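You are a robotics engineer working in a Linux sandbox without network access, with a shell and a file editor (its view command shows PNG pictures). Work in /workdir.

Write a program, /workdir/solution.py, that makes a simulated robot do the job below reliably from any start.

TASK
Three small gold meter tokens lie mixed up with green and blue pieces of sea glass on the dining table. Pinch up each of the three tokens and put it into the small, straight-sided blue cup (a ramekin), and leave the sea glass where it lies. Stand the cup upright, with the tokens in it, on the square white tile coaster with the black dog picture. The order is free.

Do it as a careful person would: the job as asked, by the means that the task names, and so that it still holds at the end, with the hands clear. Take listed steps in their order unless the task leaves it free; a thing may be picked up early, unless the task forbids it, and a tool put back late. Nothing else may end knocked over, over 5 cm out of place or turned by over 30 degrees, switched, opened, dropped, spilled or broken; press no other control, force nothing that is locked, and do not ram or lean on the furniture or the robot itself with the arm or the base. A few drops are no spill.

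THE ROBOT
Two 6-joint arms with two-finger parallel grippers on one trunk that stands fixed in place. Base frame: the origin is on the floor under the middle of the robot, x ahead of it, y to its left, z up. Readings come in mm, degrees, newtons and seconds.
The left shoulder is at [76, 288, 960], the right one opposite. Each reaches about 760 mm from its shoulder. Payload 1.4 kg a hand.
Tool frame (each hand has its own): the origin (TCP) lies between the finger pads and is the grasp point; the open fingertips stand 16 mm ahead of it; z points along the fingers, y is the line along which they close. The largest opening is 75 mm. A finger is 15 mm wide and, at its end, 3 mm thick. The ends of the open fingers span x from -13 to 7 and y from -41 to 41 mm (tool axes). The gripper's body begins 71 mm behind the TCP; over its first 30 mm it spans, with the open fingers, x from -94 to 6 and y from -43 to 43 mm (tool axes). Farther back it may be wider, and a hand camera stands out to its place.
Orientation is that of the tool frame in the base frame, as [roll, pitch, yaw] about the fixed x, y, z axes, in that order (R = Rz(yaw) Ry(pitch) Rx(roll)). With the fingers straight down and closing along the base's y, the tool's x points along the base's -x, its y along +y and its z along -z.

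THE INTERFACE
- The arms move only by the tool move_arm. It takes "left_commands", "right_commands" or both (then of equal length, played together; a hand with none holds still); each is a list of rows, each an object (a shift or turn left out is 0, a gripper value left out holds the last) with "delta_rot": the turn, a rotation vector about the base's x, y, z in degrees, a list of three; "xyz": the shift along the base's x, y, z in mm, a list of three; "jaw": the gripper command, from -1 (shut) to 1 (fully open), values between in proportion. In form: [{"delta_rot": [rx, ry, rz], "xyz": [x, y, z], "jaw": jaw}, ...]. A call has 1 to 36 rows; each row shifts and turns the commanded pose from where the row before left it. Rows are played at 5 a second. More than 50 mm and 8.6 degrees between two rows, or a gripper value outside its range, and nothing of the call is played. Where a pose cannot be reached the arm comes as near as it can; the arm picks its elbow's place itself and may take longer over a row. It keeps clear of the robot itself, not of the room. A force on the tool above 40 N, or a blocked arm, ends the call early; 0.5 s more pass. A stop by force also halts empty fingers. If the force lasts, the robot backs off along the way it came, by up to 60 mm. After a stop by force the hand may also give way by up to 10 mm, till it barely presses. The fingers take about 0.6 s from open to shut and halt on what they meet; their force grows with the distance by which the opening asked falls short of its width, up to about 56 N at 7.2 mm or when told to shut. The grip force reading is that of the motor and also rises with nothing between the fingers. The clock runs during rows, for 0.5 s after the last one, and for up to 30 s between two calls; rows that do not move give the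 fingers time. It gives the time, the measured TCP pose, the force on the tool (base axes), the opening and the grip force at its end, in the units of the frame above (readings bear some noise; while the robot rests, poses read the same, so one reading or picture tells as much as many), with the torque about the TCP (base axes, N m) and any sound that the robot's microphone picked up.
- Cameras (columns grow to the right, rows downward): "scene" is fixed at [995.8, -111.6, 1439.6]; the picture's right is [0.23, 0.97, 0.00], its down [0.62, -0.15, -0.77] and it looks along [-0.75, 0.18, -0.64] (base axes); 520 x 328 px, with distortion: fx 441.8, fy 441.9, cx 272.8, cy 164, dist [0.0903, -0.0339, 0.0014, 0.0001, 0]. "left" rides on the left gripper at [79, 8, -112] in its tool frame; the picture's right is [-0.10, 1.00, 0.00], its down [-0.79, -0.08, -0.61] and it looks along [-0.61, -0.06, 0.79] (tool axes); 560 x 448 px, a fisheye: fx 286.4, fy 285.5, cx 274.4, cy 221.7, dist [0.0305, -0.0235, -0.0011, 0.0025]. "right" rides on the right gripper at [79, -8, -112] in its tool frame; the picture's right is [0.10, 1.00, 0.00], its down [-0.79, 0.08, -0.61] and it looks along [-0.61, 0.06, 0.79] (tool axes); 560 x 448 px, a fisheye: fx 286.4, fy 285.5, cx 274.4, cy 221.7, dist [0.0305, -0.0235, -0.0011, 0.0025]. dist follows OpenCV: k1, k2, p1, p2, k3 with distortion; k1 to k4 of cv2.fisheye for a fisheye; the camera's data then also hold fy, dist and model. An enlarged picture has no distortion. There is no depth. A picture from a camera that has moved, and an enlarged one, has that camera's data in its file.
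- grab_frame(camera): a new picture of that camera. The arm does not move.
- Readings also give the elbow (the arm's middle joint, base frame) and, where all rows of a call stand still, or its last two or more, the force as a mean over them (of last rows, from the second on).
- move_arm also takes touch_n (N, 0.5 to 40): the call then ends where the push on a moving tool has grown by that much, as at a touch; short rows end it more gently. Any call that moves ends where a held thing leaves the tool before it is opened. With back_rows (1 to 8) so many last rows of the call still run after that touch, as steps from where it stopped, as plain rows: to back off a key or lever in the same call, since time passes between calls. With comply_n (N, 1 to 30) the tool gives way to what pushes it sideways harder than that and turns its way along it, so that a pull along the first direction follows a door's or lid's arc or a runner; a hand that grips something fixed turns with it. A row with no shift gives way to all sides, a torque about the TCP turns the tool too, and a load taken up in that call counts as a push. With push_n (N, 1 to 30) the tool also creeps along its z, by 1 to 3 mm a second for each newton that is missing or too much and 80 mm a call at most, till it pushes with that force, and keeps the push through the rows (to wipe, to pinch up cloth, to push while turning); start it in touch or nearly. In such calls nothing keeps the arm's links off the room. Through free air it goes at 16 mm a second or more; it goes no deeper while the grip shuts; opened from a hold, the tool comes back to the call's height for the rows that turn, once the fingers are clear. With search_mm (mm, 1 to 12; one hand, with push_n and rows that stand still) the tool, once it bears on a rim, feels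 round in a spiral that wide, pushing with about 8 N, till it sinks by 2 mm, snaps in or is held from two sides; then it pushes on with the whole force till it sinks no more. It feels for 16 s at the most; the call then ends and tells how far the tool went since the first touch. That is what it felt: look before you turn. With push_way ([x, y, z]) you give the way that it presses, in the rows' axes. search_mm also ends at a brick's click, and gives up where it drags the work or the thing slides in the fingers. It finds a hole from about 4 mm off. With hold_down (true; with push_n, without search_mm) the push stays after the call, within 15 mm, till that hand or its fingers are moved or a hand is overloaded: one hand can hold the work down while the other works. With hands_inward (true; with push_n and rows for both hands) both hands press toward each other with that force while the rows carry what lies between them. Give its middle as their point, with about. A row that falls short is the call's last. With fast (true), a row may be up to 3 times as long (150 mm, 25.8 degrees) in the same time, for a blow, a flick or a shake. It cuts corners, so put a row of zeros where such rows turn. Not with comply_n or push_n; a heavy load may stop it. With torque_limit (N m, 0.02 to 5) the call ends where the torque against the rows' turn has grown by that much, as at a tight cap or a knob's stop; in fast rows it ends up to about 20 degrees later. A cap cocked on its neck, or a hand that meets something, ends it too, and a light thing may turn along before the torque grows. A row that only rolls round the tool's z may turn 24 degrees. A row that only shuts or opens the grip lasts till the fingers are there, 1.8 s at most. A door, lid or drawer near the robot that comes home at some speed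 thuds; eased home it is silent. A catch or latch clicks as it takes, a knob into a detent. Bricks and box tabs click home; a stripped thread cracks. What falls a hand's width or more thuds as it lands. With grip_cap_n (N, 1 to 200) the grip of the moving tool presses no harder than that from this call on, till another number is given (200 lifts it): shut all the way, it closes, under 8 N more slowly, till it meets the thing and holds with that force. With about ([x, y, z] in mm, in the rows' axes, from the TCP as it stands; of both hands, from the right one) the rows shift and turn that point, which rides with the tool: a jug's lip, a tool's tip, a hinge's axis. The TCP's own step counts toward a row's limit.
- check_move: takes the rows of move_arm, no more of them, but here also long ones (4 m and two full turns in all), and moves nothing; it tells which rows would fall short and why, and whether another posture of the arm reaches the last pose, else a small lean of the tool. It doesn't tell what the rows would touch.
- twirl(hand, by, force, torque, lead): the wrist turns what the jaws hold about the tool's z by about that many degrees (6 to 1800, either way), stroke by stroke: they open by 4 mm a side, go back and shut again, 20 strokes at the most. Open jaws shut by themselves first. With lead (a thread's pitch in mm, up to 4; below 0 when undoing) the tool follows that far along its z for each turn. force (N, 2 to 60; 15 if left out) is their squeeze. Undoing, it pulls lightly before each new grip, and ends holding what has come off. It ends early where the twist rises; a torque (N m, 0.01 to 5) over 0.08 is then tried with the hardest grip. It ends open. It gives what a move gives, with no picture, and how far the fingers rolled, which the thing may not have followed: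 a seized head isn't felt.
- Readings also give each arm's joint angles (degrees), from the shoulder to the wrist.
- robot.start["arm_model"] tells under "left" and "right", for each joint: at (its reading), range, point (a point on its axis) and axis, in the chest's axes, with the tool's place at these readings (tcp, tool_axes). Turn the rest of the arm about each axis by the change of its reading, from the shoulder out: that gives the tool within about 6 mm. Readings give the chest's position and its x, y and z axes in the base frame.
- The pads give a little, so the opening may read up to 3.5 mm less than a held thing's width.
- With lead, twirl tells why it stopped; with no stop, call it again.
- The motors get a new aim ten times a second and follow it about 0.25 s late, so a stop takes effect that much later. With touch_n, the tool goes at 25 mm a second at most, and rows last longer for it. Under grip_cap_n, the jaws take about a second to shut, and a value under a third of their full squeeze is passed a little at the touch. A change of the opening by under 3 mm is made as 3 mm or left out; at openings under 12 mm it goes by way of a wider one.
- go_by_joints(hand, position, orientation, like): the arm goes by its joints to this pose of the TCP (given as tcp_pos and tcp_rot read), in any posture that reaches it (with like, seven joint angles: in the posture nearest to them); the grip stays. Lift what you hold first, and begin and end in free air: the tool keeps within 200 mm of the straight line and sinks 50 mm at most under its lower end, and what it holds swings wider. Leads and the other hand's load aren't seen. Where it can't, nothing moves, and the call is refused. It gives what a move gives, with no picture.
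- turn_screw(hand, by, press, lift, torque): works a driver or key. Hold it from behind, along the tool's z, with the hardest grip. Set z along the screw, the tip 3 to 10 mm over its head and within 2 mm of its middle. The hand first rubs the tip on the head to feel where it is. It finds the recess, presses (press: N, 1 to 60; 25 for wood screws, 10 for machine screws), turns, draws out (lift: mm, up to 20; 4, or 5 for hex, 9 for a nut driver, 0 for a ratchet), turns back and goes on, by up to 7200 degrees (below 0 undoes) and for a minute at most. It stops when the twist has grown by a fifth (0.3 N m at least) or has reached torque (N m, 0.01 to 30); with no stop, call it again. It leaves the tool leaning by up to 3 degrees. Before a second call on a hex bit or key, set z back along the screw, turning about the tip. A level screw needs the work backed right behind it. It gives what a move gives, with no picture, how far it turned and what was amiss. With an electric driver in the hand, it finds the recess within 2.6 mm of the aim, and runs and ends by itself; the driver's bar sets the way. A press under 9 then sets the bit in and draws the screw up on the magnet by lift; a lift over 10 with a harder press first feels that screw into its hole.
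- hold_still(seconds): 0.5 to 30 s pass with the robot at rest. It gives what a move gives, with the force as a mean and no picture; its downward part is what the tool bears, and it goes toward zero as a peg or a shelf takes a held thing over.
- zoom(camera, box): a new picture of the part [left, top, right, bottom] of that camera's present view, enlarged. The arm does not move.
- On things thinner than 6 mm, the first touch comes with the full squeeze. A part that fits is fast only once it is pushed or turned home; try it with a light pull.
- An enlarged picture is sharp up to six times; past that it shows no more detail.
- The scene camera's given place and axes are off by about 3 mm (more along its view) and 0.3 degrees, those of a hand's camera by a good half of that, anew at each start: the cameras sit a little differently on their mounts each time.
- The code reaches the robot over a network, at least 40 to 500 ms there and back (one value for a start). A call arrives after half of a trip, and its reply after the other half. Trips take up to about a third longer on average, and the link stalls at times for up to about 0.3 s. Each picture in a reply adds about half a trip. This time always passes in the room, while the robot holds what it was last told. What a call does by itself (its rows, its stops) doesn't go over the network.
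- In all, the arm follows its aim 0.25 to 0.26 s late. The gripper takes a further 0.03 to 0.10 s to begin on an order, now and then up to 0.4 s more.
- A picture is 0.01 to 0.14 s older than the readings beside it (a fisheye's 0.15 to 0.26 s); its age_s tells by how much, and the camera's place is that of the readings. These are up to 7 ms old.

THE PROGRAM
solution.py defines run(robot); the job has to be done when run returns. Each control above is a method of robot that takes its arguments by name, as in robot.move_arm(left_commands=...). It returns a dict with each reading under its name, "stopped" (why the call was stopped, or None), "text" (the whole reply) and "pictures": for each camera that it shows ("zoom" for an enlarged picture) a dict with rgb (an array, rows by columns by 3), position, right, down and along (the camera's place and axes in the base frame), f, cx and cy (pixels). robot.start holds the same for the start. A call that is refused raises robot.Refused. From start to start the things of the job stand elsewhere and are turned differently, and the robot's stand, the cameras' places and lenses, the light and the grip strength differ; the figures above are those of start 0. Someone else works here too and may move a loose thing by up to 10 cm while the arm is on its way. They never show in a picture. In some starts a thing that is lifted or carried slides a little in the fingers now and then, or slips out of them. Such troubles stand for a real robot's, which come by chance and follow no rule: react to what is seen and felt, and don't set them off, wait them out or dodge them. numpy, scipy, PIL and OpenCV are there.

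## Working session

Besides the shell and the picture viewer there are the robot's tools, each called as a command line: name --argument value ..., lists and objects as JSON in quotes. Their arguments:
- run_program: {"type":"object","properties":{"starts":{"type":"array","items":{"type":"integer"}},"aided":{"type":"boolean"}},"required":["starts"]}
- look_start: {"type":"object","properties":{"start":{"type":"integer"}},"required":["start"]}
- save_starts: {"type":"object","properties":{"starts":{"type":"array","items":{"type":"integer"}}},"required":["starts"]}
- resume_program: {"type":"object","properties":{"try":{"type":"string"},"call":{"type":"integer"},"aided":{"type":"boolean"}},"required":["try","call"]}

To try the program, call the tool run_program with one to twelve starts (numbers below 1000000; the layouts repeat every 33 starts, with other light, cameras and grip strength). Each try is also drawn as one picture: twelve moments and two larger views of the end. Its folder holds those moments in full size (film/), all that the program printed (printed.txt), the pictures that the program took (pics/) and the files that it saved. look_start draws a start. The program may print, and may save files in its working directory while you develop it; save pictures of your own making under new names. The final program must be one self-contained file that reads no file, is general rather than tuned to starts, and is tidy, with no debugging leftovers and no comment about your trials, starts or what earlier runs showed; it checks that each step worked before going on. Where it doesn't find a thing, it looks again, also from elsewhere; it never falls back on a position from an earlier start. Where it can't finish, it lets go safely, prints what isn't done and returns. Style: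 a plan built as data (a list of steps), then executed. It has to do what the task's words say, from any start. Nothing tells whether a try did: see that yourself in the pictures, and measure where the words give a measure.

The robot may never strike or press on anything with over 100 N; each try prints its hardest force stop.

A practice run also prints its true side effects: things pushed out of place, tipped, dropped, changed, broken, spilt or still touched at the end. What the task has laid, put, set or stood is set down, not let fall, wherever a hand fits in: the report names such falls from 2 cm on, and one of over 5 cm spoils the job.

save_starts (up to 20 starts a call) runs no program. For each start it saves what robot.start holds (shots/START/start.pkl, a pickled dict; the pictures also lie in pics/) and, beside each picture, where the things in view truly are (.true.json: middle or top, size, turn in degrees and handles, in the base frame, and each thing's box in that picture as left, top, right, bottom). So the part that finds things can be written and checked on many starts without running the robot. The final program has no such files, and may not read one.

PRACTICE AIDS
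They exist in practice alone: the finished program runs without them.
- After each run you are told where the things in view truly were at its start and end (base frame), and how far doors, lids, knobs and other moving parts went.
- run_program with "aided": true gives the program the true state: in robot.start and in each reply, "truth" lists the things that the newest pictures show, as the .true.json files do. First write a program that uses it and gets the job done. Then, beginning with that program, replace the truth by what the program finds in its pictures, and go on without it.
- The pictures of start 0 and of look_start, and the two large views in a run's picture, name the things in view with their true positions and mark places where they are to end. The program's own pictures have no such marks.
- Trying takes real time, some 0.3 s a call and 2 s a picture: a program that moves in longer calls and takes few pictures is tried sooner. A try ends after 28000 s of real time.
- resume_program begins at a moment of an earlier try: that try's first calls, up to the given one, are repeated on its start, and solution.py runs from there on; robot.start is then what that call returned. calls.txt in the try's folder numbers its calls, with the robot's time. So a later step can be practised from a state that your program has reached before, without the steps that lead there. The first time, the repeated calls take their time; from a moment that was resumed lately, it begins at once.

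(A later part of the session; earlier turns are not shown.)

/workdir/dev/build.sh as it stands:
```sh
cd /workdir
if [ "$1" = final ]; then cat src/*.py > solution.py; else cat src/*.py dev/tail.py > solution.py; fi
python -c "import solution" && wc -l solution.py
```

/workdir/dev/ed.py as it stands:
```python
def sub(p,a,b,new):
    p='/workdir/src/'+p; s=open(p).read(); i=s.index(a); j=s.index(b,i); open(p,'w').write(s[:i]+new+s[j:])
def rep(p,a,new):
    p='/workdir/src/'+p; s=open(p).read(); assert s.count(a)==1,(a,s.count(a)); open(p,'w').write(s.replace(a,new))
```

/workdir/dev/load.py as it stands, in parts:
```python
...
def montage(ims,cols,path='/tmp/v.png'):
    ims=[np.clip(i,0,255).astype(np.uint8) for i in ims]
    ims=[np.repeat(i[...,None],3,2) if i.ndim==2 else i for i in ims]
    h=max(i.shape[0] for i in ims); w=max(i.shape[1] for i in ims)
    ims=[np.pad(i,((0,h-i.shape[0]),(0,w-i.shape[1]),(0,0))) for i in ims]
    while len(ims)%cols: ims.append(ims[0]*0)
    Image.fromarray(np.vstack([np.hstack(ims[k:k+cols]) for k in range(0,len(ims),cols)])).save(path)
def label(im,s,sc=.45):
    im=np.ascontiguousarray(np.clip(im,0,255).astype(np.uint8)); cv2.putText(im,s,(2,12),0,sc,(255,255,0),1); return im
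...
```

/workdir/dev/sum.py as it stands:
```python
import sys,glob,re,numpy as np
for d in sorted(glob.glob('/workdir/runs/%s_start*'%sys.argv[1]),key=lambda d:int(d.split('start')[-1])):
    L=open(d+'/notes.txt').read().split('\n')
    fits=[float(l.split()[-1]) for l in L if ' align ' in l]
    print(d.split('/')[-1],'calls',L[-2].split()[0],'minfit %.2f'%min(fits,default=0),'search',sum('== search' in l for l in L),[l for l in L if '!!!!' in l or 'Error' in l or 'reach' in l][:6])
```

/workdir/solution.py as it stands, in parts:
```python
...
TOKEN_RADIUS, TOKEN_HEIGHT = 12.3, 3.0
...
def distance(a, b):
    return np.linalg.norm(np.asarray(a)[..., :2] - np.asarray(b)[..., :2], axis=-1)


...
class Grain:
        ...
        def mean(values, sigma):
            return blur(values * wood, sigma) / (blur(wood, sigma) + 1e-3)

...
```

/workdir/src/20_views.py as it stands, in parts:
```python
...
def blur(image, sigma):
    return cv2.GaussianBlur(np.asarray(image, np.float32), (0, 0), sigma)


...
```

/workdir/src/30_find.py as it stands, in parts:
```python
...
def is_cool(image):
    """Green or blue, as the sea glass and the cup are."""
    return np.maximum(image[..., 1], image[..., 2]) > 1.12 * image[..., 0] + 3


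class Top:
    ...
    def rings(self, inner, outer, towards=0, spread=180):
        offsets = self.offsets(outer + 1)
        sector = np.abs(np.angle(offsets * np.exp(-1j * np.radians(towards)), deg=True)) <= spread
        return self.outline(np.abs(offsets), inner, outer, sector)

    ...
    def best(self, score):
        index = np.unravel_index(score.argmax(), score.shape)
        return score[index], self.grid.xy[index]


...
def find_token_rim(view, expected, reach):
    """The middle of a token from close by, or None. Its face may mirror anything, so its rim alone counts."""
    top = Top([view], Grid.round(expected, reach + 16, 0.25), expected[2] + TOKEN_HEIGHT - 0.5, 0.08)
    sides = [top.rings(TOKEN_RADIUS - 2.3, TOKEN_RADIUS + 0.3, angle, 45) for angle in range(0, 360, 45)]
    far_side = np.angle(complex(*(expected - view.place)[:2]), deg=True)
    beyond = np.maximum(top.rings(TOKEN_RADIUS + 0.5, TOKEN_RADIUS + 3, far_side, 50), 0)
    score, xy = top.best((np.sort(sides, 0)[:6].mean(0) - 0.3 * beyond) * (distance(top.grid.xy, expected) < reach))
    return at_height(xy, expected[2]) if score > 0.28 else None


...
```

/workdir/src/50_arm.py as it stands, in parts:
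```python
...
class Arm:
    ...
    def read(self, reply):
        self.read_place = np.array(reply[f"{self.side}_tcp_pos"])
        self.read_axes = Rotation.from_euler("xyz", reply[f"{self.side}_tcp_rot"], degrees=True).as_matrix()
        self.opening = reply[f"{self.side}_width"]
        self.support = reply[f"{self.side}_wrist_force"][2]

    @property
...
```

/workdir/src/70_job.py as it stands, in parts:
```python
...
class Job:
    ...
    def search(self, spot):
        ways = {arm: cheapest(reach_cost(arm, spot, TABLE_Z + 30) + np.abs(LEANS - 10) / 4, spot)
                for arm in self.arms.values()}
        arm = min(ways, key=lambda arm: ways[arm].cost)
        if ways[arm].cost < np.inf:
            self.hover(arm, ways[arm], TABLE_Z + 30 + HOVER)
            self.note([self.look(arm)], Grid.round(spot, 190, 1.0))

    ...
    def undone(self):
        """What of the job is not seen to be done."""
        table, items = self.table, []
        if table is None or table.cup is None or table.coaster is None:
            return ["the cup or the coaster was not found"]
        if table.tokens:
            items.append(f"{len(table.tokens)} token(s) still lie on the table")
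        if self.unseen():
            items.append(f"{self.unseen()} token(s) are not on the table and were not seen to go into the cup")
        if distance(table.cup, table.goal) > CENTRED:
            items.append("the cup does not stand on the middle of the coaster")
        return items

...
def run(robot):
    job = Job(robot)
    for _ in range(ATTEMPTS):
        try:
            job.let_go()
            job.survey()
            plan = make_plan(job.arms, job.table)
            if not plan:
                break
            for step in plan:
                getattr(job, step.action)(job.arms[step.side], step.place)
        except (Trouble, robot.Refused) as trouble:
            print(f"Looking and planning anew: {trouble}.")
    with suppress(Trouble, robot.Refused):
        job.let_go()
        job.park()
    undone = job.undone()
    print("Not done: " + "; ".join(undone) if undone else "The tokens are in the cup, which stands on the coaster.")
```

```bash
cd /workdir; sh dev/build.sh; python dev/sum.py 019 | cut -c1-200; for r in 019_start120 019_start16 012_start102 012_start106 014_start120; do echo $r; grep -B7 -m1 '!!!!' runs/$r/notes.txt | cut -c1-130; done; python dev/pin.py 019 | grep -c SHUT;  python dev/pin.py 019 | grep SHUT | grep -v " ok"
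```

```text
1195 solution.py
019_start9 calls 251 minfit 0.37 search 0 []
019_start12 calls 198 minfit 0.38 search 0 []
019_start16 calls 262 minfit 0.28 search 0 ['253 !!!! the right arm was stopped in row 1 (right hand): the held thing left the tool; the commanded pose is now the measured one']
019_start102 calls 173 minfit 0.29 search 0 []
019_start106 calls 247 minfit 0.21 search 0 []
019_start120 calls 283 minfit 0.44 search 11 ['64 !!!! the right arm was stopped in row 6 (right hand): the held thing left the tool; the commanded pose is now the measured one']
019_start120
61  > carry [469.0, -164.2, 818.0] y15 l10.0 r0.0
62     tip [469.6, -162.0, 826.7] y15 l11.1 r0.1 lag [58.1, -120.2, 9.6] F [-6.0, -1.0, 0.0] w 22.80 22.00 
63   align [-1.6, -1.4, -3.0, -5.6, 9.9, -0.0] 0.50
63    find_cup [481.0, -160.0, 758.0]
63  > settle [469.0, -163.2, 818.0] y15 l10.0 r0.0
63  > settle [469.0, -163.2, 781.5] y15 l10.0 r0.0
64     tip [473.4, -162.5, 785.8] y15 l10.9 r-0.2 lag [2.6, -1.8, -39.1] F [6.0, 2.0, -0.0] w 0.00 12.70 stopped in row 6 (right h
64 !!!! the right arm was stopped in row 6 (right hand): the held thing left the tool; the commanded pose is now the measured one
019_start16
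249     tip [462.1, -167.4, 775.4] y15 l14.9 r-0.1 lag [-1.9, -0.2, 5.3] F [-1.0, -1.0, -3.0] w 7.00 44.20 
250     tip [455.3, -169.8, 780.0] y15 l13.1 r-0.5 lag [-8.2, -2.3, -2.1] F [1.0, -0.0, -4.0] w 7.00 43.90 
251     tip [464.0, -166.6, 793.5] y15 l15.0 r-0.3 lag [-1.8, -0.4, -0.6] F [1.0, -2.0, -4.0] w 6.60 43.70 
252     tip [466.4, -166.1, 799.1] y15 l15.8 r-0.2 lag [-7.6, -3.2, -7.1] F [7.0, 1.0, -3.0] w 8.00 4.90 
252 == stand_cup right [450.0, -133.0, 758.0]
252  > carry [453.2, -173.6, 797.0] y15 l15.0 r-0.0
253     tip [462.6, -168.4, 805.4] y15 l16.6 r-0.1 lag [-11.5, -5.8, -4.3] F [1.0, -1.0, -0.0] w 0.00 34.10 stopped in row 1 (righ
253 !!!! the right arm was stopped in row 1 (right hand): the held thing left the tool; the commanded pose is now the measured one
012_start102
113  > carry [477.7, -5.7, 810.0] y-35 l20.0 r0.0
114     tip [479.1, -5.4, 817.5] y-35 l20.5 r0.0 lag [-0.0, -0.4, -4.0] F [4.0, -3.0, -1.0] w 23.00 21.40 
115   align [2.8, 0.2, -0.7, 3.0, 8.6, -3.2] 0.34
115    find_cup [480.0, -9.0, 750.0]
115  > settle [476.7, -6.7, 810.0] y-35 l20.0 r0.0
116     tip [478.8, -7.4, 817.1] y-35 l21.1 r-0.1 lag [1.9, -1.0, 3.0] F [-6.0, 5.0, 0.0] w 22.80 21.20 
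117     tip [480.0, -7.0, 815.9] y-35 l20.9 r-0.0 lag [4.9, -1.1, 8.9] F [0.0, 0.0, -1.0] w 0.00 7.70 stopped in row 1 (left hand)
117 !!!! the left arm was stopped: stopped in row 1 (left hand): the held thing left the tool; the commanded pose is now the measu
012_start106
20    find_fingertips [423.3, -120.0, 750.9]
21     tip [425.0, -121.3, 750.9] y25 l15.3 r0.0 lag [3.4, 0.7, 12.2] F [0.0, 0.0, 7.0] w 22.80 21.50 
21  > rise 810.00
22     tip [425.1, -121.3, 751.8] y25 l15.3 r0.0 lag [3.5, 0.7, 1.1] F [0.0, -0.0, -0.0] w 22.80 21.70 
23     tip [419.7, -123.8, 755.8] y25 l14.1 r-0.1 lag [-1.5, -1.7, -6.9] F [1.0, 2.0, -2.0] w 22.80 21.20 
24     tip [423.7, -122.0, 767.1] y25 l14.7 r0.1 lag [-2.6, -2.4, -7.6] F [0.0, -0.0, -3.0] w 22.80 21.30 
25     tip [425.1, -120.1, 780.1] y25 l15.5 r0.2 lag [-2.6, -1.3, -6.6] F [0.0, -0.0, 0.0] w 0.00 8.90 stopped in row 3 (right han
25 !!!! the right arm was stopped: stopped in row 3 (right hand): the held thing left the tool; the commanded pose is now the meas
014_start120
46     tip [411.7, -49.2, 772.9] y5 l15.1 r0.1 lag [-2.3, -0.3, 2.7] F [0.0, -0.0, -3.0] w 22.80 21.70 
47     tip [411.1, -49.7, 785.0] y5 l15.2 r0.1 lag [-4.6, -1.9, 2.8] F [2.0, 0.0, -2.0] w 22.80 21.40 
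48     tip [411.1, -49.9, 796.9] y5 l15.4 r0.4 lag [-3.9, -1.9, 2.7] F [-1.0, -0.0, -2.0] w 22.80 21.20 
49     tip [413.2, -49.4, 811.5] y5 l15.3 r0.2 lag [-1.8, -1.6, 5.3] F [4.0, 3.0, -1.0] w 22.80 22.10 
49 == lay_token_in_cup right None
49  > carry [512.2, -2.6, 810.0] y35 l25.0 r0.0
50     tip [467.1, -21.6, 820.5] y21 l21.5 r0.9 lag [50.4, 24.8, 2.2] F [-1.0, 0.0, 0.0] w 0.00 7.90 stopped in row 4 (right hand)
50 !!!! the right arm was stopped in row 4 (right hand): the held thing left the tool; the commanded pose is now the measured one
18
```

```bash
cd /workdir; cat > /tmp/e.py <<'E'
exec(open('dev/ed.py').read())
rep('70_job.py','''token(s) are not on the table and were not seen to go into the cup")''','''token(s) are lost from sight, and may have slipped into the cup")''')
rep('70_job.py','''    undone = job.undone()
    print("Not done: " + "; ".join(undone) if undone else "The tokens are in the cup, which stands on the coaster.")''','''    if undone := job.undone():
        print("Not done, or not seen to be done: " + "; ".join(undone) + ".")
    else:
        print("The tokens are in the cup, which stands on the coaster.")''')
rep('50_arm.py','''        self.support = reply[f"{self.side}_wrist_force"][2]
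''','''        self.support = reply[f"{self.side}_wrist_force"][2]    # the upward force on the tool
''')
rep('30_find.py','''    beyond = np.maximum(top.rings(TOKEN_RADIUS + 0.5, TOKEN_RADIUS + 3, far_side, 50), 0)
    score, xy = top.best((np.sort(sides, 0)[:6].mean(0) - 0.3 * beyond) * (distance(top.grid.xy, expected) < reach))
''','''    beyond = np.maximum(top.rings(TOKEN_RADIUS + 0.5, TOKEN_RADIUS + 3, far_side, 50), 0)
    rim = np.sort(sides, 0)[:6].mean(0) - 0.3 * beyond    # a ring with another one beyond it is not the rim
    score, xy = top.best(rim * (distance(top.grid.xy, expected) < reach))
''')
E
python /tmp/e.py; sh dev/build.sh final; python -m pyflakes solution.py; python -m pycodestyle --max-line-length=120 solution.py | head; awk 'length>118{print FILENAME": "FNR": "length}' solution.py; python - <<'E'
import ast,re
s=open('/workdir/solution.py').read(); t=ast.parse(s)
names=set()
for n in ast.walk(t):
    if isinstance(n,(ast.FunctionDef,ast.ClassDef)): names.add(n.name)
    if isinstance(n,ast.Name) and isinstance(n.ctx,ast.Store): names.add(n.id)
    if isinstance(n,ast.Attribute) and isinstance(n.ctx,ast.Store): names.add(n.attr)
    if isinstance(n,ast.alias): names.add(n.asname or n.name)
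print('used once:',[n for n in names if len(re.findall(r'\b%s\b'%re.escape(n),s))<2])
print('triple blank at',[s[:m.start()].count('\n')+1 for m in re.finditer(r'\n{4,}',s)])
print([l for l in s.split('\n') if re.search(r'open\(|print\(|truth|pickle|trial|start \d',l)])
E
```

```text
1150 solution.py
used once: []
triple blank at []
['        self.error = np.zeros(6)    # the turn about the TCP and the shift from reading to truth', '            print(f"Looking and planning anew: {trouble}.")', '        print("Not done, or not seen to be done: " + "; ".join(undone) + ".")', '        print("The tokens are in the cup, which stands on the coaster.")']
python3.13: No module named pyflakes
python3.13: No module named pycodestyle
```

```bash
cd /workdir; cp solution.py dev/final_020.py
```

```text
(no output)
```

run_program --starts '[216,223,224,225,226,229,230,199,202,203,206,208]'

```text
start 216: the program ran to its end; ended at 297 s after 222 calls; force stops 0; side effects: none; picture: runs/020_start216/film.png
truly, at the start (base frame, mm): meter token middle [318.0, 26.0, 751.0], turned 31.0 degrees; ramekin middle [380.0, -104.0, 771.0], turned -18.0 degrees; meter token middle [436.0, 122.0, 751.0], turned 28.0 degrees; meter token middle [473.0, 30.0, 751.0], turned -154.0 degrees; tile coaster middle [402.0, -271.0, 754.0], turned -118.0 degrees; sea glass middle [349.0, 160.0, 754.0], turned 180.0 degrees; sea glass middle [491.0, 110.0, 754.0], turned 180.0 degrees; sea glass middle [521.0, -30.0, 754.0], turned 180.0 degrees; candle lid middle [700.0, -150.0, 852.0], turned 180.0 degrees; jar candle middle [700.0, -150.0, 800.0], turned 180.0 degrees
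truly, at the end (base frame, mm): meter token middle [394.0, -274.0, 765.0], turned 12.0 degrees; ramekin middle [404.0, -271.0, 779.0], turned -43.0 degrees; meter token middle [404.0, -269.0, 771.0], turned -17.0 degrees; meter token middle [400.0, -273.0, 768.0], turned 174.0 degrees; tile coaster middle [402.0, -271.0, 754.0], turned -118.0 degrees; sea glass middle [349.0, 160.0, 754.0], turned 180.0 degrees
truly, parts that move: back charger bay slides from 0 (shut) to 0 (open) mm: -0 at the start, -0 to -0 on the way, -0 at the end; front charger bay slides from 0 (shut) to 0 (open) mm: -0 at the start, -0 to -0 on the way, -0 at the end; lighter switch slides from 0 (shut) to 10 (open) mm: 0 at the start, 0 to 0 on the way, 0 at the end; remote control battery flap turns from 0 (shut) to 125 (open) degrees: -0 at the start, -0 to -0 on the way, -0 at the end
Looking and planning anew: the left arm was stopped in row 4 (left hand): the held thing left the tool; the commanded pose is now the measured one.
The tokens are in the cup, which stands on the coaster.

start 223: the program ran to its end; ended at 249 s after 173 calls; force stops 0; side effects: none; picture: runs/020_start223/film.png
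truly, at the start (base frame, mm): meter token middle [315.0, 99.0, 751.0], turned 0.0 degrees; ramekin middle [436.0, -36.0, 771.0], turned -160.0 degrees; meter token middle [452.0, 67.0, 751.0], turned -70.0 degrees; meter token middle [390.0, 57.0, 751.0], turned 93.0 degrees; tile coaster middle [370.0, -266.0, 754.0], turned 59.0 degrees; sea glass middle [349.0, 160.0, 754.0], turned 180.0 degrees; sea glass middle [491.0, 110.0, 754.0], turned 180.0 degrees; sea glass middle [521.0, -30.0, 754.0], turned 180.0 degrees; candle lid middle [700.0, -150.0, 852.0], turned 180.0 degrees; back charger bay middle [688.0, 225.0, 786.0], slid to -0.0 (shut 0.0, open 0.0)
truly, at the end (base frame, mm): meter token middle [354.0, -269.0, 768.0], turned -14.0 degrees; ramekin middle [366.0, -266.0, 779.0], turned 176.0 degrees; meter token middle [369.0, -254.0, 769.0], turned -100.0 degrees; tile coaster middle [370.0, -266.0, 754.0], turned 59.0 degrees; sea glass middle [349.0, 160.0, 754.0], turned 180.0 degrees; remote control battery flap middle [602.0, 500.0, 768.0], turned to -0.0 degrees (shut 0.0, open 125.0)
truly, parts that move: back charger bay slides from 0 (shut) to 0 (open) mm: -0 at the start, -0 to -0 on the way, -0 at the end; front charger bay slides from 0 (shut) to 0 (open) mm: -0 at the start, -0 to -0 on the way, -0 at the end; lighter switch slides from 0 (shut) to 10 (open) mm: 0 at the start, 0 to 0 on the way, 0 at the end; remote control battery flap turns from 0 (shut) to 125 (open) degrees: -0 at the start, -0 to -0 on the way, -0 at the end
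The tokens are in the cup, which stands on the coaster.

start 224: the program ran to its end; ended at 321 s after 202 calls; force stops 0; side effects: none; picture: runs/020_start224/film.png
truly, at the start (base frame, mm): meter token middle [410.0, 57.0, 751.0], turned -166.0 degrees; ramekin middle [461.0, -15.0, 771.0], turned 92.0 degrees; meter token middle [387.0, -63.0, 751.0], turned 179.0 degrees; meter token middle [480.0, 81.0, 751.0], turned -8.0 degrees; tile coaster middle [425.0, -242.0, 754.0], turned -176.0 degrees; sea glass middle [399.0, 110.0, 754.0], turned 180.0 degrees; sea glass middle [541.0, 60.0, 754.0], turned 180.0 degrees; sea glass middle [571.0, -80.0, 754.0], turned 180.0 degrees
truly, at the end (base frame, mm): meter token middle [414.0, -247.0, 768.0], turned 170.0 degrees; ramekin middle [423.0, -243.0, 779.0], turned 68.0 degrees; meter token middle [413.0, -249.0, 765.0], turned 155.0 degrees; meter token middle [420.0, -239.0, 771.0], turned -27.0 degrees; tile coaster middle [425.0, -242.0, 754.0], turned -176.0 degrees; sea glass middle [399.0, 110.0, 754.0], turned 180.0 degrees
truly, parts that move: remote control battery flap turns from 0 (shut) to 125 (open) degrees: -0 at the start, -0 to -0 on the way, -0 at the end; back charger bay slides from 0 (shut) to 0 (open) mm: -0 at the start, -0 to -0 on the way, -0 at the end; front charger bay slides from 0 (shut) to 0 (open) mm: -0 at the start, -0 to -0 on the way, -0 at the end; lighter switch slides from 0 (shut) to 10 (open) mm: 0 at the start, 0 to 0 on the way, 0 at the end
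The tokens are in the cup, which stands on the coaster.

start 225: the program ran to its end; ended at 252 s after 201 calls; force stops 0; side effects: none; picture: runs/020_start225/film.png
truly, at the start (base frame, mm): meter token middle [379.0, 40.0, 751.0], turned -174.0 degrees; ramekin middle [482.0, -24.0, 771.0], turned -179.0 degrees; meter token middle [423.0, 85.0, 751.0], turned -34.0 degrees; meter token middle [459.0, 68.0, 751.0], turned -76.0 degrees; tile coaster middle [406.0, -268.0, 754.0], turned 148.0 degrees; sea glass middle [399.0, 160.0, 754.0], turned 180.0 degrees; sea glass middle [541.0, 110.0, 754.0], turned 180.0 degrees; sea glass middle [571.0, -30.0, 754.0], turned 180.0 degrees
truly, at the end (base frame, mm): meter token middle [400.0, -273.0, 765.0], turned 157.0 degrees; ramekin middle [408.0, -271.0, 779.0], turned 162.0 degrees; meter token middle [403.0, -265.0, 771.0], turned -116.0 degrees; tile coaster middle [406.0, -268.0, 754.0], turned 148.0 degrees; sea glass middle [399.0, 160.0, 754.0], turned 180.0 degrees
truly, parts that move: back charger bay slides from 0 (shut) to 0 (open) mm: -0 at the start, -0 to -0 on the way, -0 at the end; front charger bay slides from 0 (shut) to 0 (open) mm: -0 at the start, -0 to -0 on the way, -0 at the end; lighter switch slides from 0 (shut) to 10 (open) mm: 0 at the start, 0 to 0 on the way, 0 at the end
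The tokens are in the cup, which stands on the coaster.

start 226: the program ran to its end; ended at 228 s after 187 calls; force stops 0; side effects: none; picture: runs/020_start226/film.png
truly, at the start (base frame, mm): meter token middle [378.0, -84.0, 751.0], turned 54.0 degrees; ramekin middle [472.0, -49.0, 771.0], turned -154.0 degrees; meter token middle [386.0, -38.0, 751.0], turned -133.0 degrees; meter token middle [561.0, 115.0, 751.0], turned 98.0 degrees; tile coaster middle [442.0, -281.0, 754.0], turned 137.0 degrees; sea glass middle [399.0, 110.0, 754.0], turned 180.0 degrees; sea glass middle [541.0, 60.0, 754.0], turned 180.0 degrees; sea glass middle [571.0, -80.0, 754.0], turned 180.0 degrees
truly, at the end (base frame, mm): ramekin middle [442.0, -285.0, 779.0], turned 177.0 degrees; meter token middle [432.0, -289.0, 768.0], turned 167.0 degrees; meter token middle [440.0, -282.0, 771.0], turned 54.0 degrees; tile coaster middle [442.0, -281.0, 754.0], turned 137.0 degrees; sea glass middle [399.0, 110.0, 754.0], turned 180.0 degrees
truly, parts that move: back charger bay slides from 0 (shut) to 0 (open) mm: -0 at the start, -0 to -0 on the way, -0 at the end; front charger bay slides from 0 (shut) to 0 (open) mm: -0 at the start, -0 to -0 on the way, -0 at the end; remote control battery flap turns from 0 (shut) to 125 (open) degrees: -0 at the start, -0 to -0 on the way, -0 at the end; lighter switch slides from 0 (shut) to 10 (open) mm: 0 at the start, 0 to 0 on the way, 0 at the end
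Looking and planning anew: the right arm was stopped in row 1 (right hand): the held thing left the tool; the commanded pose is now the measured one.
The tokens are in the cup, which stands on the coaster.

start 229: the program ran to its end; ended at 242 s after 200 calls; force stops 0; side effects: none; picture: runs/020_start229/film.png
truly, at the start (base frame, mm): meter token middle [398.0, -208.0, 751.0], turned 34.0 degrees; ramekin middle [435.0, -28.0, 771.0], turned -130.0 degrees; meter token middle [331.0, -56.0, 751.0], turned 128.0 degrees; meter token middle [316.0, -14.0, 751.0], turned -64.0 degrees; tile coaster middle [359.0, -319.0, 754.0], turned 90.0 degrees; sea glass middle [349.0, 110.0, 754.0], turned 180.0 degrees; sea glass middle [491.0, 60.0, 754.0], turned 180.0 degrees; sea glass middle [521.0, -80.0, 754.0], turned 180.0 degrees; candle lid middle [700.0, -200.0, 852.0], turned 180.0 degrees; jar candle middle [700.0, -200.0, 800.0], turned 180.0 degrees
truly, at the end (base frame, mm): meter token middle [340.0, -316.0, 765.0], turned 23.0 degrees; ramekin middle [354.0, -316.0, 779.0], turned -162.0 degrees; meter token middle [341.0, -318.0, 768.0], turned 109.0 degrees; meter token middle [345.0, -321.0, 771.0], turned -84.0 degrees; tile coaster middle [359.0, -319.0, 754.0], turned 90.0 degrees; sea glass middle [349.0, 110.0, 754.0], turned 180.0 degrees; remote control battery flap middle [602.0, 450.0, 768.0], turned to -0.0 degrees (shut 0.0, open 125.0)
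truly, parts that move: remote control battery flap turns from 0 (shut) to 125 (open) degrees: -0 at the start, -0 to -0 on the way, -0 at the end; back charger bay slides from 0 (shut) to 0 (open) mm: -0 at the start, -0 to -0 on the way, -0 at the end; front charger bay slides from 0 (shut) to 0 (open) mm: -0 at the start, -0 to -0 on the way, -0 at the end; lighter switch slides from 0 (shut) to 10 (open) mm: 0 at the start, 0 to 0 on the way, 0 at the end
The tokens are in the cup, which stands on the coaster.

start 230: the program ran to its end; ended at 175 s after 153 calls; force stops 0; side effects: none; picture: runs/020_start230/film.png
truly, at the start (base frame, mm): meter token middle [418.0, -109.0, 751.0], turned 72.0 degrees; ramekin middle [480.0, -21.0, 771.0], turned 173.0 degrees; meter token middle [381.0, -77.0, 751.0], turned -35.0 degrees; meter token middle [422.0, 77.0, 751.0], turned -9.0 degrees; tile coaster middle [457.0, -196.0, 754.0], turned 99.0 degrees; sea glass middle [399.0, 160.0, 754.0], turned 180.0 degrees; sea glass middle [541.0, 110.0, 754.0], turned 180.0 degrees; sea glass middle [571.0, -30.0, 754.0], turned 180.0 degrees
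truly, at the end (base frame, mm): meter token middle [454.0, -199.0, 768.0], turned 72.0 degrees; ramekin middle [458.0, -198.0, 779.0], turned 173.0 degrees; meter token middle [451.0, -203.0, 765.0], turned -36.0 degrees; meter token middle [458.0, -197.0, 771.0], turned -19.0 degrees; tile coaster middle [457.0, -196.0, 754.0], turned 99.0 degrees; sea glass middle [399.0, 160.0, 754.0], turned 180.0 degrees
truly, parts that move: front charger bay slides from 0 (shut) to 0 (open) mm: -0 at the start, -0 to -0 on the way, -0 at the end
The tokens are in the cup, which stands on the coaster.

start 199: the program ran to its end; ended at 219 s after 165 calls; force stops 0; side effects: none; picture: runs/020_start199/film.png
truly, at the start (base frame, mm): meter token middle [480.0, -145.0, 751.0], turned 174.0 degrees; ramekin middle [422.0, -60.0, 771.0], turned -28.0 degrees; meter token middle [397.0, 118.0, 751.0], turned -160.0 degrees; meter token middle [540.0, 215.0, 751.0], turned -118.0 degrees; tile coaster middle [411.0, -244.0, 754.0], turned -26.0 degrees; sea glass middle [399.0, 160.0, 754.0], turned 180.0 degrees; sea glass middle [541.0, 110.0, 754.0], turned 180.0 degrees; sea glass middle [571.0, -30.0, 754.0], turned 180.0 degrees
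truly, at the end (base frame, mm): meter token middle [400.0, -252.0, 765.0], turned 167.0 degrees; ramekin middle [411.0, -247.0, 779.0], turned -42.0 degrees; meter token middle [410.0, -238.0, 768.0], turned -170.0 degrees; meter token middle [408.0, -234.0, 770.0], turned -170.0 degrees; tile coaster middle [411.0, -244.0, 754.0], turned -26.0 degrees; sea glass middle [399.0, 160.0, 754.0], turned 180.0 degrees
truly, parts that move: back charger bay slides from 0 (shut) to 0 (open) mm: -0 at the start, -0 to -0 on the way, -0 at the end; front charger bay slides from 0 (shut) to 0 (open) mm: -0 at the start, -0 to -0 on the way, -0 at the end; lighter switch slides from 0 (shut) to 10 (open) mm: 0 at the start, 0 to 0 on the way, 0 at the end; remote control battery flap turns from 0 (shut) to 125 (open) degrees: -0 at the start, -0 to -0 on the way, -0 at the end; remote control channel up button slides from 0 (shut) to 2 (open) mm: -0 at the start, -0 to -0 on the way, -0 at the end
The tokens are in the cup, which stands on the coaster.

start 202: the program ran to its end; ended at 218 s after 159 calls; force stops 0; side effects: none; picture: runs/020_start202/film.png
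truly, at the start (base frame, mm): meter token middle [319.0, 46.0, 751.0], turned 129.0 degrees; ramekin middle [416.0, -54.0, 771.0], turned -170.0 degrees; meter token middle [317.0, -43.0, 751.0], turned 151.0 degrees; meter token middle [541.0, 118.0, 751.0], turned -61.0 degrees; tile coaster middle [384.0, -179.0, 754.0], turned -107.0 degrees; sea glass middle [349.0, 110.0, 754.0], turned 180.0 degrees; sea glass middle [491.0, 60.0, 754.0], turned 180.0 degrees; sea glass middle [521.0, -80.0, 754.0], turned 180.0 degrees; candle lid middle [700.0, -200.0, 852.0], turned 180.0 degrees; back charger bay middle [688.0, 175.0, 786.0], slid to -0.0 (shut 0.0, open 0.0); battery charger middle [680.0, 192.0, 765.0], turned -180.0 degrees; front charger bay middle [688.0, 217.0, 786.0], slid to -0.0 (shut 0.0, open 0.0); jar candle middle [700.0, -200.0, 800.0], turned 180.0 degrees
truly, at the end (base frame, mm): ramekin middle [386.0, -182.0, 779.0], turned -179.0 degrees; meter token middle [375.0, -189.0, 768.0], turned 172.0 degrees; meter token middle [381.0, -172.0, 770.0], turned -86.0 degrees; tile coaster middle [384.0, -179.0, 754.0], turned -107.0 degrees; sea glass middle [349.0, 110.0, 754.0], turned 180.0 degrees; remote control battery flap middle [602.0, 450.0, 768.0], turned to -0.0 degrees (shut 0.0, open 125.0)
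truly, parts that move: back charger bay slides from 0 (shut) to 0 (open) mm: -0 at the start, -0 to -0 on the way, -0 at the end; front charger bay slides from 0 (shut) to 0 (open) mm: -0 at the start, -0 to -0 on the way, -0 at the end; remote control battery flap turns from 0 (shut) to 125 (open) degrees: -0 at the start, -0 to -0 on the way, -0 at the end; lighter switch slides from 0 (shut) to 10 (open) mm: 0 at the start, 0 to 0 on the way, 0 at the end; remote control channel up button slides from 0 (shut) to 2 (open) mm: -0 at the start, -0 to -0 on the way, -0 at the end
The tokens are in the cup, which stands on the coaster.

start 203: the program ran to its end; ended at 249 s after 217 calls; force stops 0; side effects: none; picture: runs/020_start203/film.png
truly, at the start (base frame, mm): meter token middle [409.0, -125.0, 751.0], turned -76.0 degrees; ramekin middle [466.0, -12.0, 771.0], turned 81.0 degrees; meter token middle [362.0, -51.0, 751.0], turned -122.0 degrees; meter token middle [372.0, 202.0, 751.0], turned 139.0 degrees; tile coaster middle [412.0, -275.0, 754.0], turned -3.0 degrees; sea glass middle [399.0, 160.0, 754.0], turned 180.0 degrees; sea glass middle [541.0, 110.0, 754.0], turned 180.0 degrees; sea glass middle [571.0, -30.0, 754.0], turned 180.0 degrees
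truly, at the end (base frame, mm): ramekin middle [410.0, -276.0, 779.0], turned 51.0 degrees; meter token middle [398.0, -281.0, 768.0], turned -122.0 degrees; meter token middle [411.0, -266.0, 769.0], turned 100.0 degrees; tile coaster middle [412.0, -275.0, 754.0], turned -3.0 degrees; sea glass middle [399.0, 160.0, 754.0], turned 180.0 degrees
truly, parts that move: back charger bay slides from 0 (shut) to 0 (open) mm: -0 at the start, -0 to -0 on the way, -0 at the end; front charger bay slides from 0 (shut) to 0 (open) mm: -0 at the start, -0 to -0 on the way, -0 at the end; remote control battery flap turns from 0 (shut) to 125 (open) degrees: -0 at the start, -0 to -0 on the way, -0 at the end; lighter switch slides from 0 (shut) to 10 (open) mm: 0 at the start, 0 to 0 on the way, 0 at the end
The tokens are in the cup, which stands on the coaster.

start 206: the program ran to its end; ended at 432 s after 291 calls; force stops 0; side effects: none; picture: runs/020_start206/film.png
truly, at the start (base frame, mm): meter token middle [385.0, -154.0, 751.0], turned -83.0 degrees; ramekin middle [463.0, 1.0, 771.0], turned -98.0 degrees; meter token middle [469.0, 141.0, 751.0], turned 135.0 degrees; meter token middle [438.0, 102.0, 751.0], turned -106.0 degrees; tile coaster middle [465.0, -132.0, 754.0], turned 175.0 degrees; sea glass middle [399.0, 160.0, 754.0], turned 180.0 degrees; sea glass middle [541.0, 110.0, 754.0], turned 180.0 degrees; sea glass middle [571.0, -30.0, 754.0], turned 180.0 degrees
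truly, at the end (base frame, mm): meter token middle [457.0, -147.0, 769.0], turned -30.0 degrees; ramekin middle [462.0, -136.0, 779.0], turned -95.0 degrees; meter token middle [451.0, -129.0, 768.0], turned 120.0 degrees; tile coaster middle [465.0, -132.0, 754.0], turned 175.0 degrees; sea glass middle [399.0, 160.0, 754.0], turned 180.0 degrees
truly, parts that move: back charger bay slides from 0 (shut) to 0 (open) mm: -0 at the start, -0 to -0 on the way, -0 at the end; front charger bay slides from 0 (shut) to 0 (open) mm: -0 at the start, -0 to -0 on the way, -0 at the end; lighter switch slides from 0 (shut) to 10 (open) mm: 0 at the start, 0 to 0 on the way, 0 at the end; remote control battery flap turns from 0 (shut) to 125 (open) degrees: -0 at the start, -0 to -0 on the way, -0 at the end; remote control channel up button slides from 0 (shut) to 2 (open) mm: -0 at the start, -0 to -0 on the way, -0 at the end
Looking and planning anew: the left arm was stopped in row 1 (left hand): the held thing left the tool; the commanded pose is now the measured one.
Looking and planning anew: the left arm was stopped in row 3 (left hand): the held thing left the tool; the commanded pose is now the measured one.
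The tokens are in the cup, which stands on the coaster.

start 208: the program ran to its end; ended at 203 s after 163 calls; force stops 0; side effects: none; picture: runs/020_start208/film.png
truly, at the start (base frame, mm): meter token middle [399.0, -27.0, 751.0], turned 42.0 degrees; ramekin middle [488.0, -59.0, 771.0], turned -19.0 degrees; meter token middle [382.0, 32.0, 751.0], turned -90.0 degrees; meter token middle [449.0, 36.0, 751.0], turned -123.0 degrees; tile coaster middle [422.0, -203.0, 754.0], turned 8.0 degrees; sea glass middle [399.0, 110.0, 754.0], turned 180.0 degrees; sea glass middle [571.0, -80.0, 754.0], turned 180.0 degrees; sea glass middle [541.0, 60.0, 754.0], turned 180.0 degrees
truly, at the end (base frame, mm): meter token middle [416.0, -207.0, 768.0], turned 22.0 degrees; ramekin middle [421.0, -204.0, 779.0], turned -33.0 degrees; meter token middle [410.0, -211.0, 765.0], turned -113.0 degrees; meter token middle [421.0, -203.0, 771.0], turned -136.0 degrees; tile coaster middle [422.0, -203.0, 754.0], turned 8.0 degrees; sea glass middle [399.0, 110.0, 754.0], turned 180.0 degrees
truly, parts that move: back charger bay slides from 0 (shut) to 0 (open) mm: -0 at the start, -0 to -0 on the way, -0 at the end; front charger bay slides from 0 (shut) to 0 (open) mm: -0 at the start, -0 to -0 on the way, -0 at the end
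The tokens are in the cup, which stands on the coaster.
```

```bash
cd /workdir; ls runs/020_start206 runs/020_start206/film; ls runs/020_start206/pics | tail -22 | tr '\n' ' '; head -c 1500 runs/020_start206/calls.txt; for s in 216 226 206; do echo == $s; grep -n -B4 "left the tool" runs/020_start$s/calls.txt | cut -c1-260; done
```

```text
runs/020_start206:
calls.txt
film
film.png
pics
printed.txt
solution.py

runs/020_start206/film:
00_0s.png
01_20s.png
02_47s.png
03_70s.png
04_95s.png
05_120s.png
06_159s.png
07_194s.png
08_231s.png
09_288s.png
10_377s.png
11_432s.png
270_zoom.json 270_zoom.png 281_right.json 281_right.png 294_right.json 294_right.png 296_right.json 296_right.png 311_right.json 311_right.png 327_right.json 327_right.png 329_scene.json 329_scene.png 330_zoom.json 330_zoom.png 331_zoom.json 331_zoom.png 332_zoom.json 332_zoom.png 333_zoom.json 333_zoom.png 1 2.7 s move_arm
2 5.4 s move_arm
3 5.7 s grab_frame
4 6.2 s zoom
5 6.7 s zoom
6 7.2 s zoom
7 7.8 s zoom
8 13.8 s move_arm
9 14.2 s zoom
10 15.9 s move_arm
11 16.2 s zoom
12 19.5 s move_arm
13 19.9 s grab_frame
14 22.9 s move_arm
15 25.2 s move_arm
16 26.4 s move_arm
17 26.8 s grab_frame
18 28.9 s move_arm
19 30.4 s move_arm
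20 31.8 s move_arm
21 33.1 s move_arm
22 34.6 s move_arm
23 36.1 s move_arm
24 37.5 s move_arm
25 37.9 s zoom
26 39.8 s move_arm
27 41.3 s move_arm
28 42.8 s move_arm
29 44.2 s move_arm
30 45.7 s move_arm
31 47.0 s move_arm
32 48.5 s move_arm
33 49.7 s move_arm
34 51.6 s move_arm
35 53.0 s move_arm
36 54.5 s move_arm
37 55.9 s move_arm
38 57.4 s move_arm
39 58.9 s move_arm
40 60.2 s move_arm
41 60.5 s zoom
42 62.6 s move_arm
43 64.1 s move_arm
44 65.5 s move_arm
45 67.0 s move_arm
46 68.5 s move_arm
47 69.9 s move_arm
48 71.4 s move_arm
49 73.0 s move_arm
50 75.1 s move_arm
51 75.4 s grab_frame
52 77.6 s move_arm
53 79.6 s move_arm
54 81.5 s move_arm
55 83.0 s move_arm
56 84.4 s move_arm
57 85.9 s move_arm
58 87.3 s move_arm
59 88.8 s move_arm
60 90.3 s move_arm
61 91.7 s move_arm
62 92.2 s grab_frame
63 94.9 s move_arm
64 95.2 s grab_frame
65 98.3 s move_arm
66 99.6 s move_arm
67 101.5 s move_arm
68 103.0 s move_arm
69 103.3 s grab_frame
70 105.4 s move_arm
71 106.9 s move_arm
72 108.3 s move_arm
73 109.8 s move_arm
74 111.2 s move_arm
75 112.6 s move_arm
76 114.1 s move_arm
77 114.5 s zoom
78 116.5 s move_arm
79 118.1 s move_arm
80 119.5 s move_arm
81 1== 216
== 226
== 206
```

```bash
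cd /workdir; cat > dev/cups.py <<'E'
# the last hand picture (the stood cup) and the one before the cup was gripped, per start
import sys,glob,os
exec(open('dev/load.py').read())
ims=[]
for d in sorted(sum([glob.glob('runs/%s*'%a) for a in sys.argv[1:]],[])):
    H=sorted([p for p in glob.glob(d+'/pics/*.png') if p.endswith(('left.png','right.png'))],key=lambda p:int(os.path.basename(p).split('_')[0]))
    for p in (H[-3],H[-1]):
        im=np.array(Image.open(p).convert('RGB')).astype(np.float32)
        m=(is_cool(im)&(im[...,2]>im[...,1])&(im[...,2]>1.5*im[...,0])).astype(np.float32); m[270:]=0
        y,x=np.unravel_index(blur(m,25).argmax(),m.shape); y=max(y,80); x=min(max(x,90),470)
        c=im[y-80:y+80,x-90:x+90]; c=c*170/np.percentile(c,95)
        ims.append(label(cv2.resize(c,None,fx=1.5,fy=1.5,interpolation=cv2.INTER_CUBIC),d.split('start')[-1]))
montage(ims,6)
E
python dev/cups.py 020; for s in 216 226 206; do ls runs/020_start$s/pics/*.png | xargs -n1 basename | tr '\n' ' ' | sed 's/.png//g'; echo; done
```

```text
000_left 000_right 000_scene 003_scene 004_zoom 005_zoom 006_zoom 007_zoom 010_zoom 012_zoom 015_right 020_right 029_zoom 042_right 055_right 059_zoom 061_zoom 064_left 069_left 077_zoom 097_zoom 115_zoom 130_scene 131_zoom 132_zoom 133_zoom 134_zoom 137_right 141_right 150_zoom 163_right 177_right 181_left 187_left 195_zoom 206_left 219_left 222_right 236_right 251_right 253_scene 254_zoom 255_zoom 256_zoom 257_zoom 
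000_left 000_right 000_scene 003_scene 004_zoom 005_zoom 006_zoom 009_zoom 011_zoom 013_right 018_right 026_zoom 039_scene 040_zoom 041_zoom 042_zoom 045_right 050_right 058_zoom 070_right 085_right 087_right 093_right 103_zoom 115_right 129_right 132_zoom 134_zoom 137_left 141_left 150_zoom 163_left 176_left 180_right 193_right 212_right 214_scene 215_zoom 216_zoom 217_zoom 
000_left 000_right 000_scene 004_scene 005_zoom 006_zoom 007_zoom 008_zoom 011_zoom 013_zoom 016_left 021_left 031_zoom 051_zoom 064_left 077_left 080_left 086_left 096_zoom 116_zoom 137_zoom 150_scene 151_zoom 152_zoom 153_zoom 154_zoom 156_left 161_left 171_zoom 186_scene 187_zoom 188_zoom 189_zoom 190_zoom 192_left 197_left 205_zoom 224_zoom 235_left 248_left 252_zoom 254_zoom 256_right 261_right 270_zoom 281_right 294_right 296_right 311_right 327_right 329_scene 330_zoom 331_zoom 332_zoom 333_zoom 
```

View /tmp/v.png

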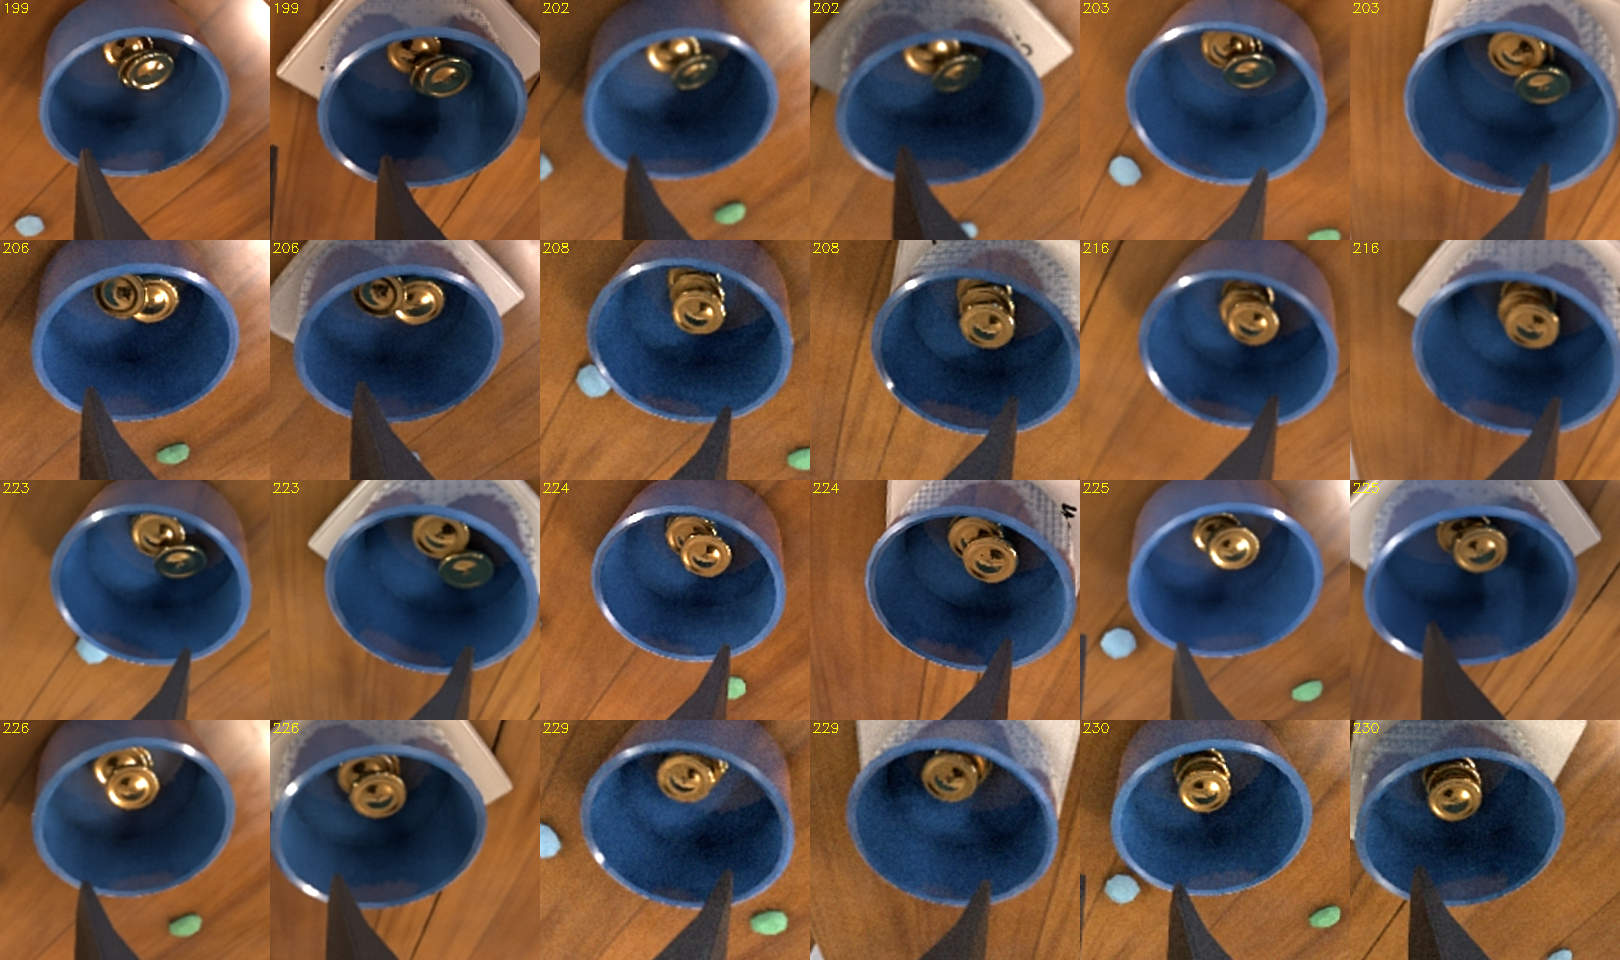

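```bash
cd /workdir; sh dev/build.sh; for s in 216 226 206; do echo == $s; awk '{printf "%s:%s%s ", $1, substr($4,1,1), sprintf("%.1f",$2-p); p=$2}' runs/020_start$s/calls.txt | grep -o "\([0-9]*:z[0-9.]* \)\([0-9]*:m[0-9.]* \)\{5,16\}[0-9]*:g[0-9.]* [0-9]*:z[0-9.]* [0-9]*:z" ; done
```

```text
1198 solution.py
== 216
96:z0.2 97:m1.9 98:m1.3 99:m1.2 100:m1.3 101:m1.3 102:m1.3 103:m1.2 104:m1.3 105:m1.7 106:m2.2 107:m3.5 108:g0.2 109:z0.3 110:z
== 226
23:z0.1 24:m1.8 25:m1.2 26:m1.2 27:m1.1 28:m1.2 29:m1.2 30:m1.2 31:m1.2 32:m2.8 33:g0.0 34:z0.1 35:z
== 206
112:z0.4 113:m2.8 114:m1.5 115:m1.4 116:m1.5 117:m1.5 118:m1.4 119:m1.4 120:m1.5 121:m1.2 122:m3.1 123:g0.3 124:z0.6 125:z
142:z0.4 143:m2.1 144:m1.4 145:m1.5 146:m2.8 147:m1.6 148:m1.5 149:m1.4 150:m1.5 151:m1.4 152:m1.5 153:m1.2 154:m3.0 155:g0.4 156:z0.5 157:z
```

run_program --starts '[216,226,206]'

```text
start 216: the program ran to its end; ended at 210 s after 160 calls; force stops 0; side effects: none; picture: runs/021_start216/film.png
truly, at the start (base frame, mm): meter token middle [318.0, 26.0, 751.0], turned 31.0 degrees; ramekin middle [380.0, -104.0, 771.0], turned -18.0 degrees; meter token middle [436.0, 122.0, 751.0], turned 28.0 degrees; meter token middle [473.0, 30.0, 751.0], turned -154.0 degrees; tile coaster middle [402.0, -271.0, 754.0], turned -118.0 degrees; sea glass middle [349.0, 160.0, 754.0], turned 180.0 degrees; sea glass middle [491.0, 110.0, 754.0], turned 180.0 degrees; sea glass middle [521.0, -30.0, 754.0], turned 180.0 degrees; candle lid middle [700.0, -150.0, 852.0], turned 180.0 degrees; jar candle middle [700.0, -150.0, 800.0], turned 180.0 degrees
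truly, at the end (base frame, mm): meter token middle [395.0, -266.0, 765.0], turned 11.0 degrees; ramekin middle [405.0, -262.0, 779.0], turned -43.0 degrees; meter token middle [412.0, -260.0, 770.0], turned -11.0 degrees; meter token middle [408.0, -257.0, 768.0], turned -175.0 degrees; tile coaster middle [402.0, -271.0, 754.0], turned -118.0 degrees; sea glass middle [349.0, 160.0, 754.0], turned 180.0 degrees
truly, parts that move: back charger bay slides from 0 (shut) to 0 (open) mm: -0 at the start, -0 to -0 on the way, -0 at the end; front charger bay slides from 0 (shut) to 0 (open) mm: -0 at the start, -0 to -0 on the way, -0 at the end; lighter switch slides from 0 (shut) to 10 (open) mm: 0 at the start, 0 to 0 on the way, 0 at the end; remote control battery flap turns from 0 (shut) to 125 (open) degrees: -0 at the start, -0 to -0 on the way, -0 at the end
Looking and planning anew: the right arm was stopped in row 10 (right hand): the held thing left the tool; the commanded pose is now the measured one.
The tokens are in the cup, which stands on the coaster.

start 226: the program ran to its end; ended at 210 s after 175 calls; force stops 0; side effects: none; picture: runs/021_start226/film.png
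truly, at the start (base frame, mm): meter token middle [378.0, -84.0, 751.0], turned 54.0 degrees; ramekin middle [472.0, -49.0, 771.0], turned -154.0 degrees; meter token middle [386.0, -38.0, 751.0], turned -133.0 degrees; meter token middle [561.0, 115.0, 751.0], turned 98.0 degrees; tile coaster middle [442.0, -281.0, 754.0], turned 137.0 degrees; sea glass middle [399.0, 110.0, 754.0], turned 180.0 degrees; sea glass middle [541.0, 60.0, 754.0], turned 180.0 degrees; sea glass middle [571.0, -80.0, 754.0], turned 180.0 degrees
truly, at the end (base frame, mm): meter token middle [433.0, -288.0, 765.0], turned 25.0 degrees; ramekin middle [446.0, -285.0, 779.0], turned 176.0 degrees; meter token middle [437.0, -287.0, 768.0], turned 155.0 degrees; meter token middle [445.0, -281.0, 771.0], turned 56.0 degrees; tile coaster middle [442.0, -281.0, 754.0], turned 137.0 degrees; sea glass middle [399.0, 110.0, 754.0], turned 180.0 degrees
truly, parts that move: back charger bay slides from 0 (shut) to 0 (open) mm: -0 at the start, -0 to -0 on the way, -0 at the end; front charger bay slides from 0 (shut) to 0 (open) mm: -0 at the start, -0 to -0 on the way, -0 at the end; remote control battery flap turns from 0 (shut) to 125 (open) degrees: -0 at the start, -0 to -0 on the way, -0 at the end; lighter switch slides from 0 (shut) to 10 (open) mm: 0 at the start, 0 to 0 on the way, 0 at the end
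The tokens are in the cup, which stands on the coaster.

start 206: the program ran to its end; ended at 269 s after 181 calls; force stops 0; side effects: none; picture: runs/021_start206/film.png
truly, at the start (base frame, mm): meter token middle [385.0, -154.0, 751.0], turned -83.0 degrees; ramekin middle [463.0, 1.0, 771.0], turned -98.0 degrees; meter token middle [469.0, 141.0, 751.0], turned 135.0 degrees; meter token middle [438.0, 102.0, 751.0], turned -106.0 degrees; tile coaster middle [465.0, -132.0, 754.0], turned 175.0 degrees; sea glass middle [399.0, 160.0, 754.0], turned 180.0 degrees; sea glass middle [541.0, 110.0, 754.0], turned 180.0 degrees; sea glass middle [571.0, -30.0, 754.0], turned 180.0 degrees
truly, at the end (base frame, mm): meter token middle [474.0, -145.0, 767.0], turned -31.0 degrees; ramekin middle [465.0, -135.0, 779.0], turned -94.0 degrees; meter token middle [454.0, -128.0, 768.0], turned 129.0 degrees; meter token middle [457.0, -128.0, 765.0], turned -105.0 degrees; tile coaster middle [465.0, -132.0, 754.0], turned 175.0 degrees; sea glass middle [399.0, 160.0, 754.0], turned 180.0 degrees
truly, parts that move: back charger bay slides from 0 (shut) to 0 (open) mm: -0 at the start, -0 to -0 on the way, -0 at the end; front charger bay slides from 0 (shut) to 0 (open) mm: -0 at the start, -0 to -0 on the way, -0 at the end; lighter switch slides from 0 (shut) to 10 (open) mm: 0 at the start, 0 to 0 on the way, 0 at the end; remote control battery flap turns from 0 (shut) to 125 (open) degrees: -0 at the start, -0 to -0 on the way, -0 at the end
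The tokens are in the cup, which stands on the coaster.
```

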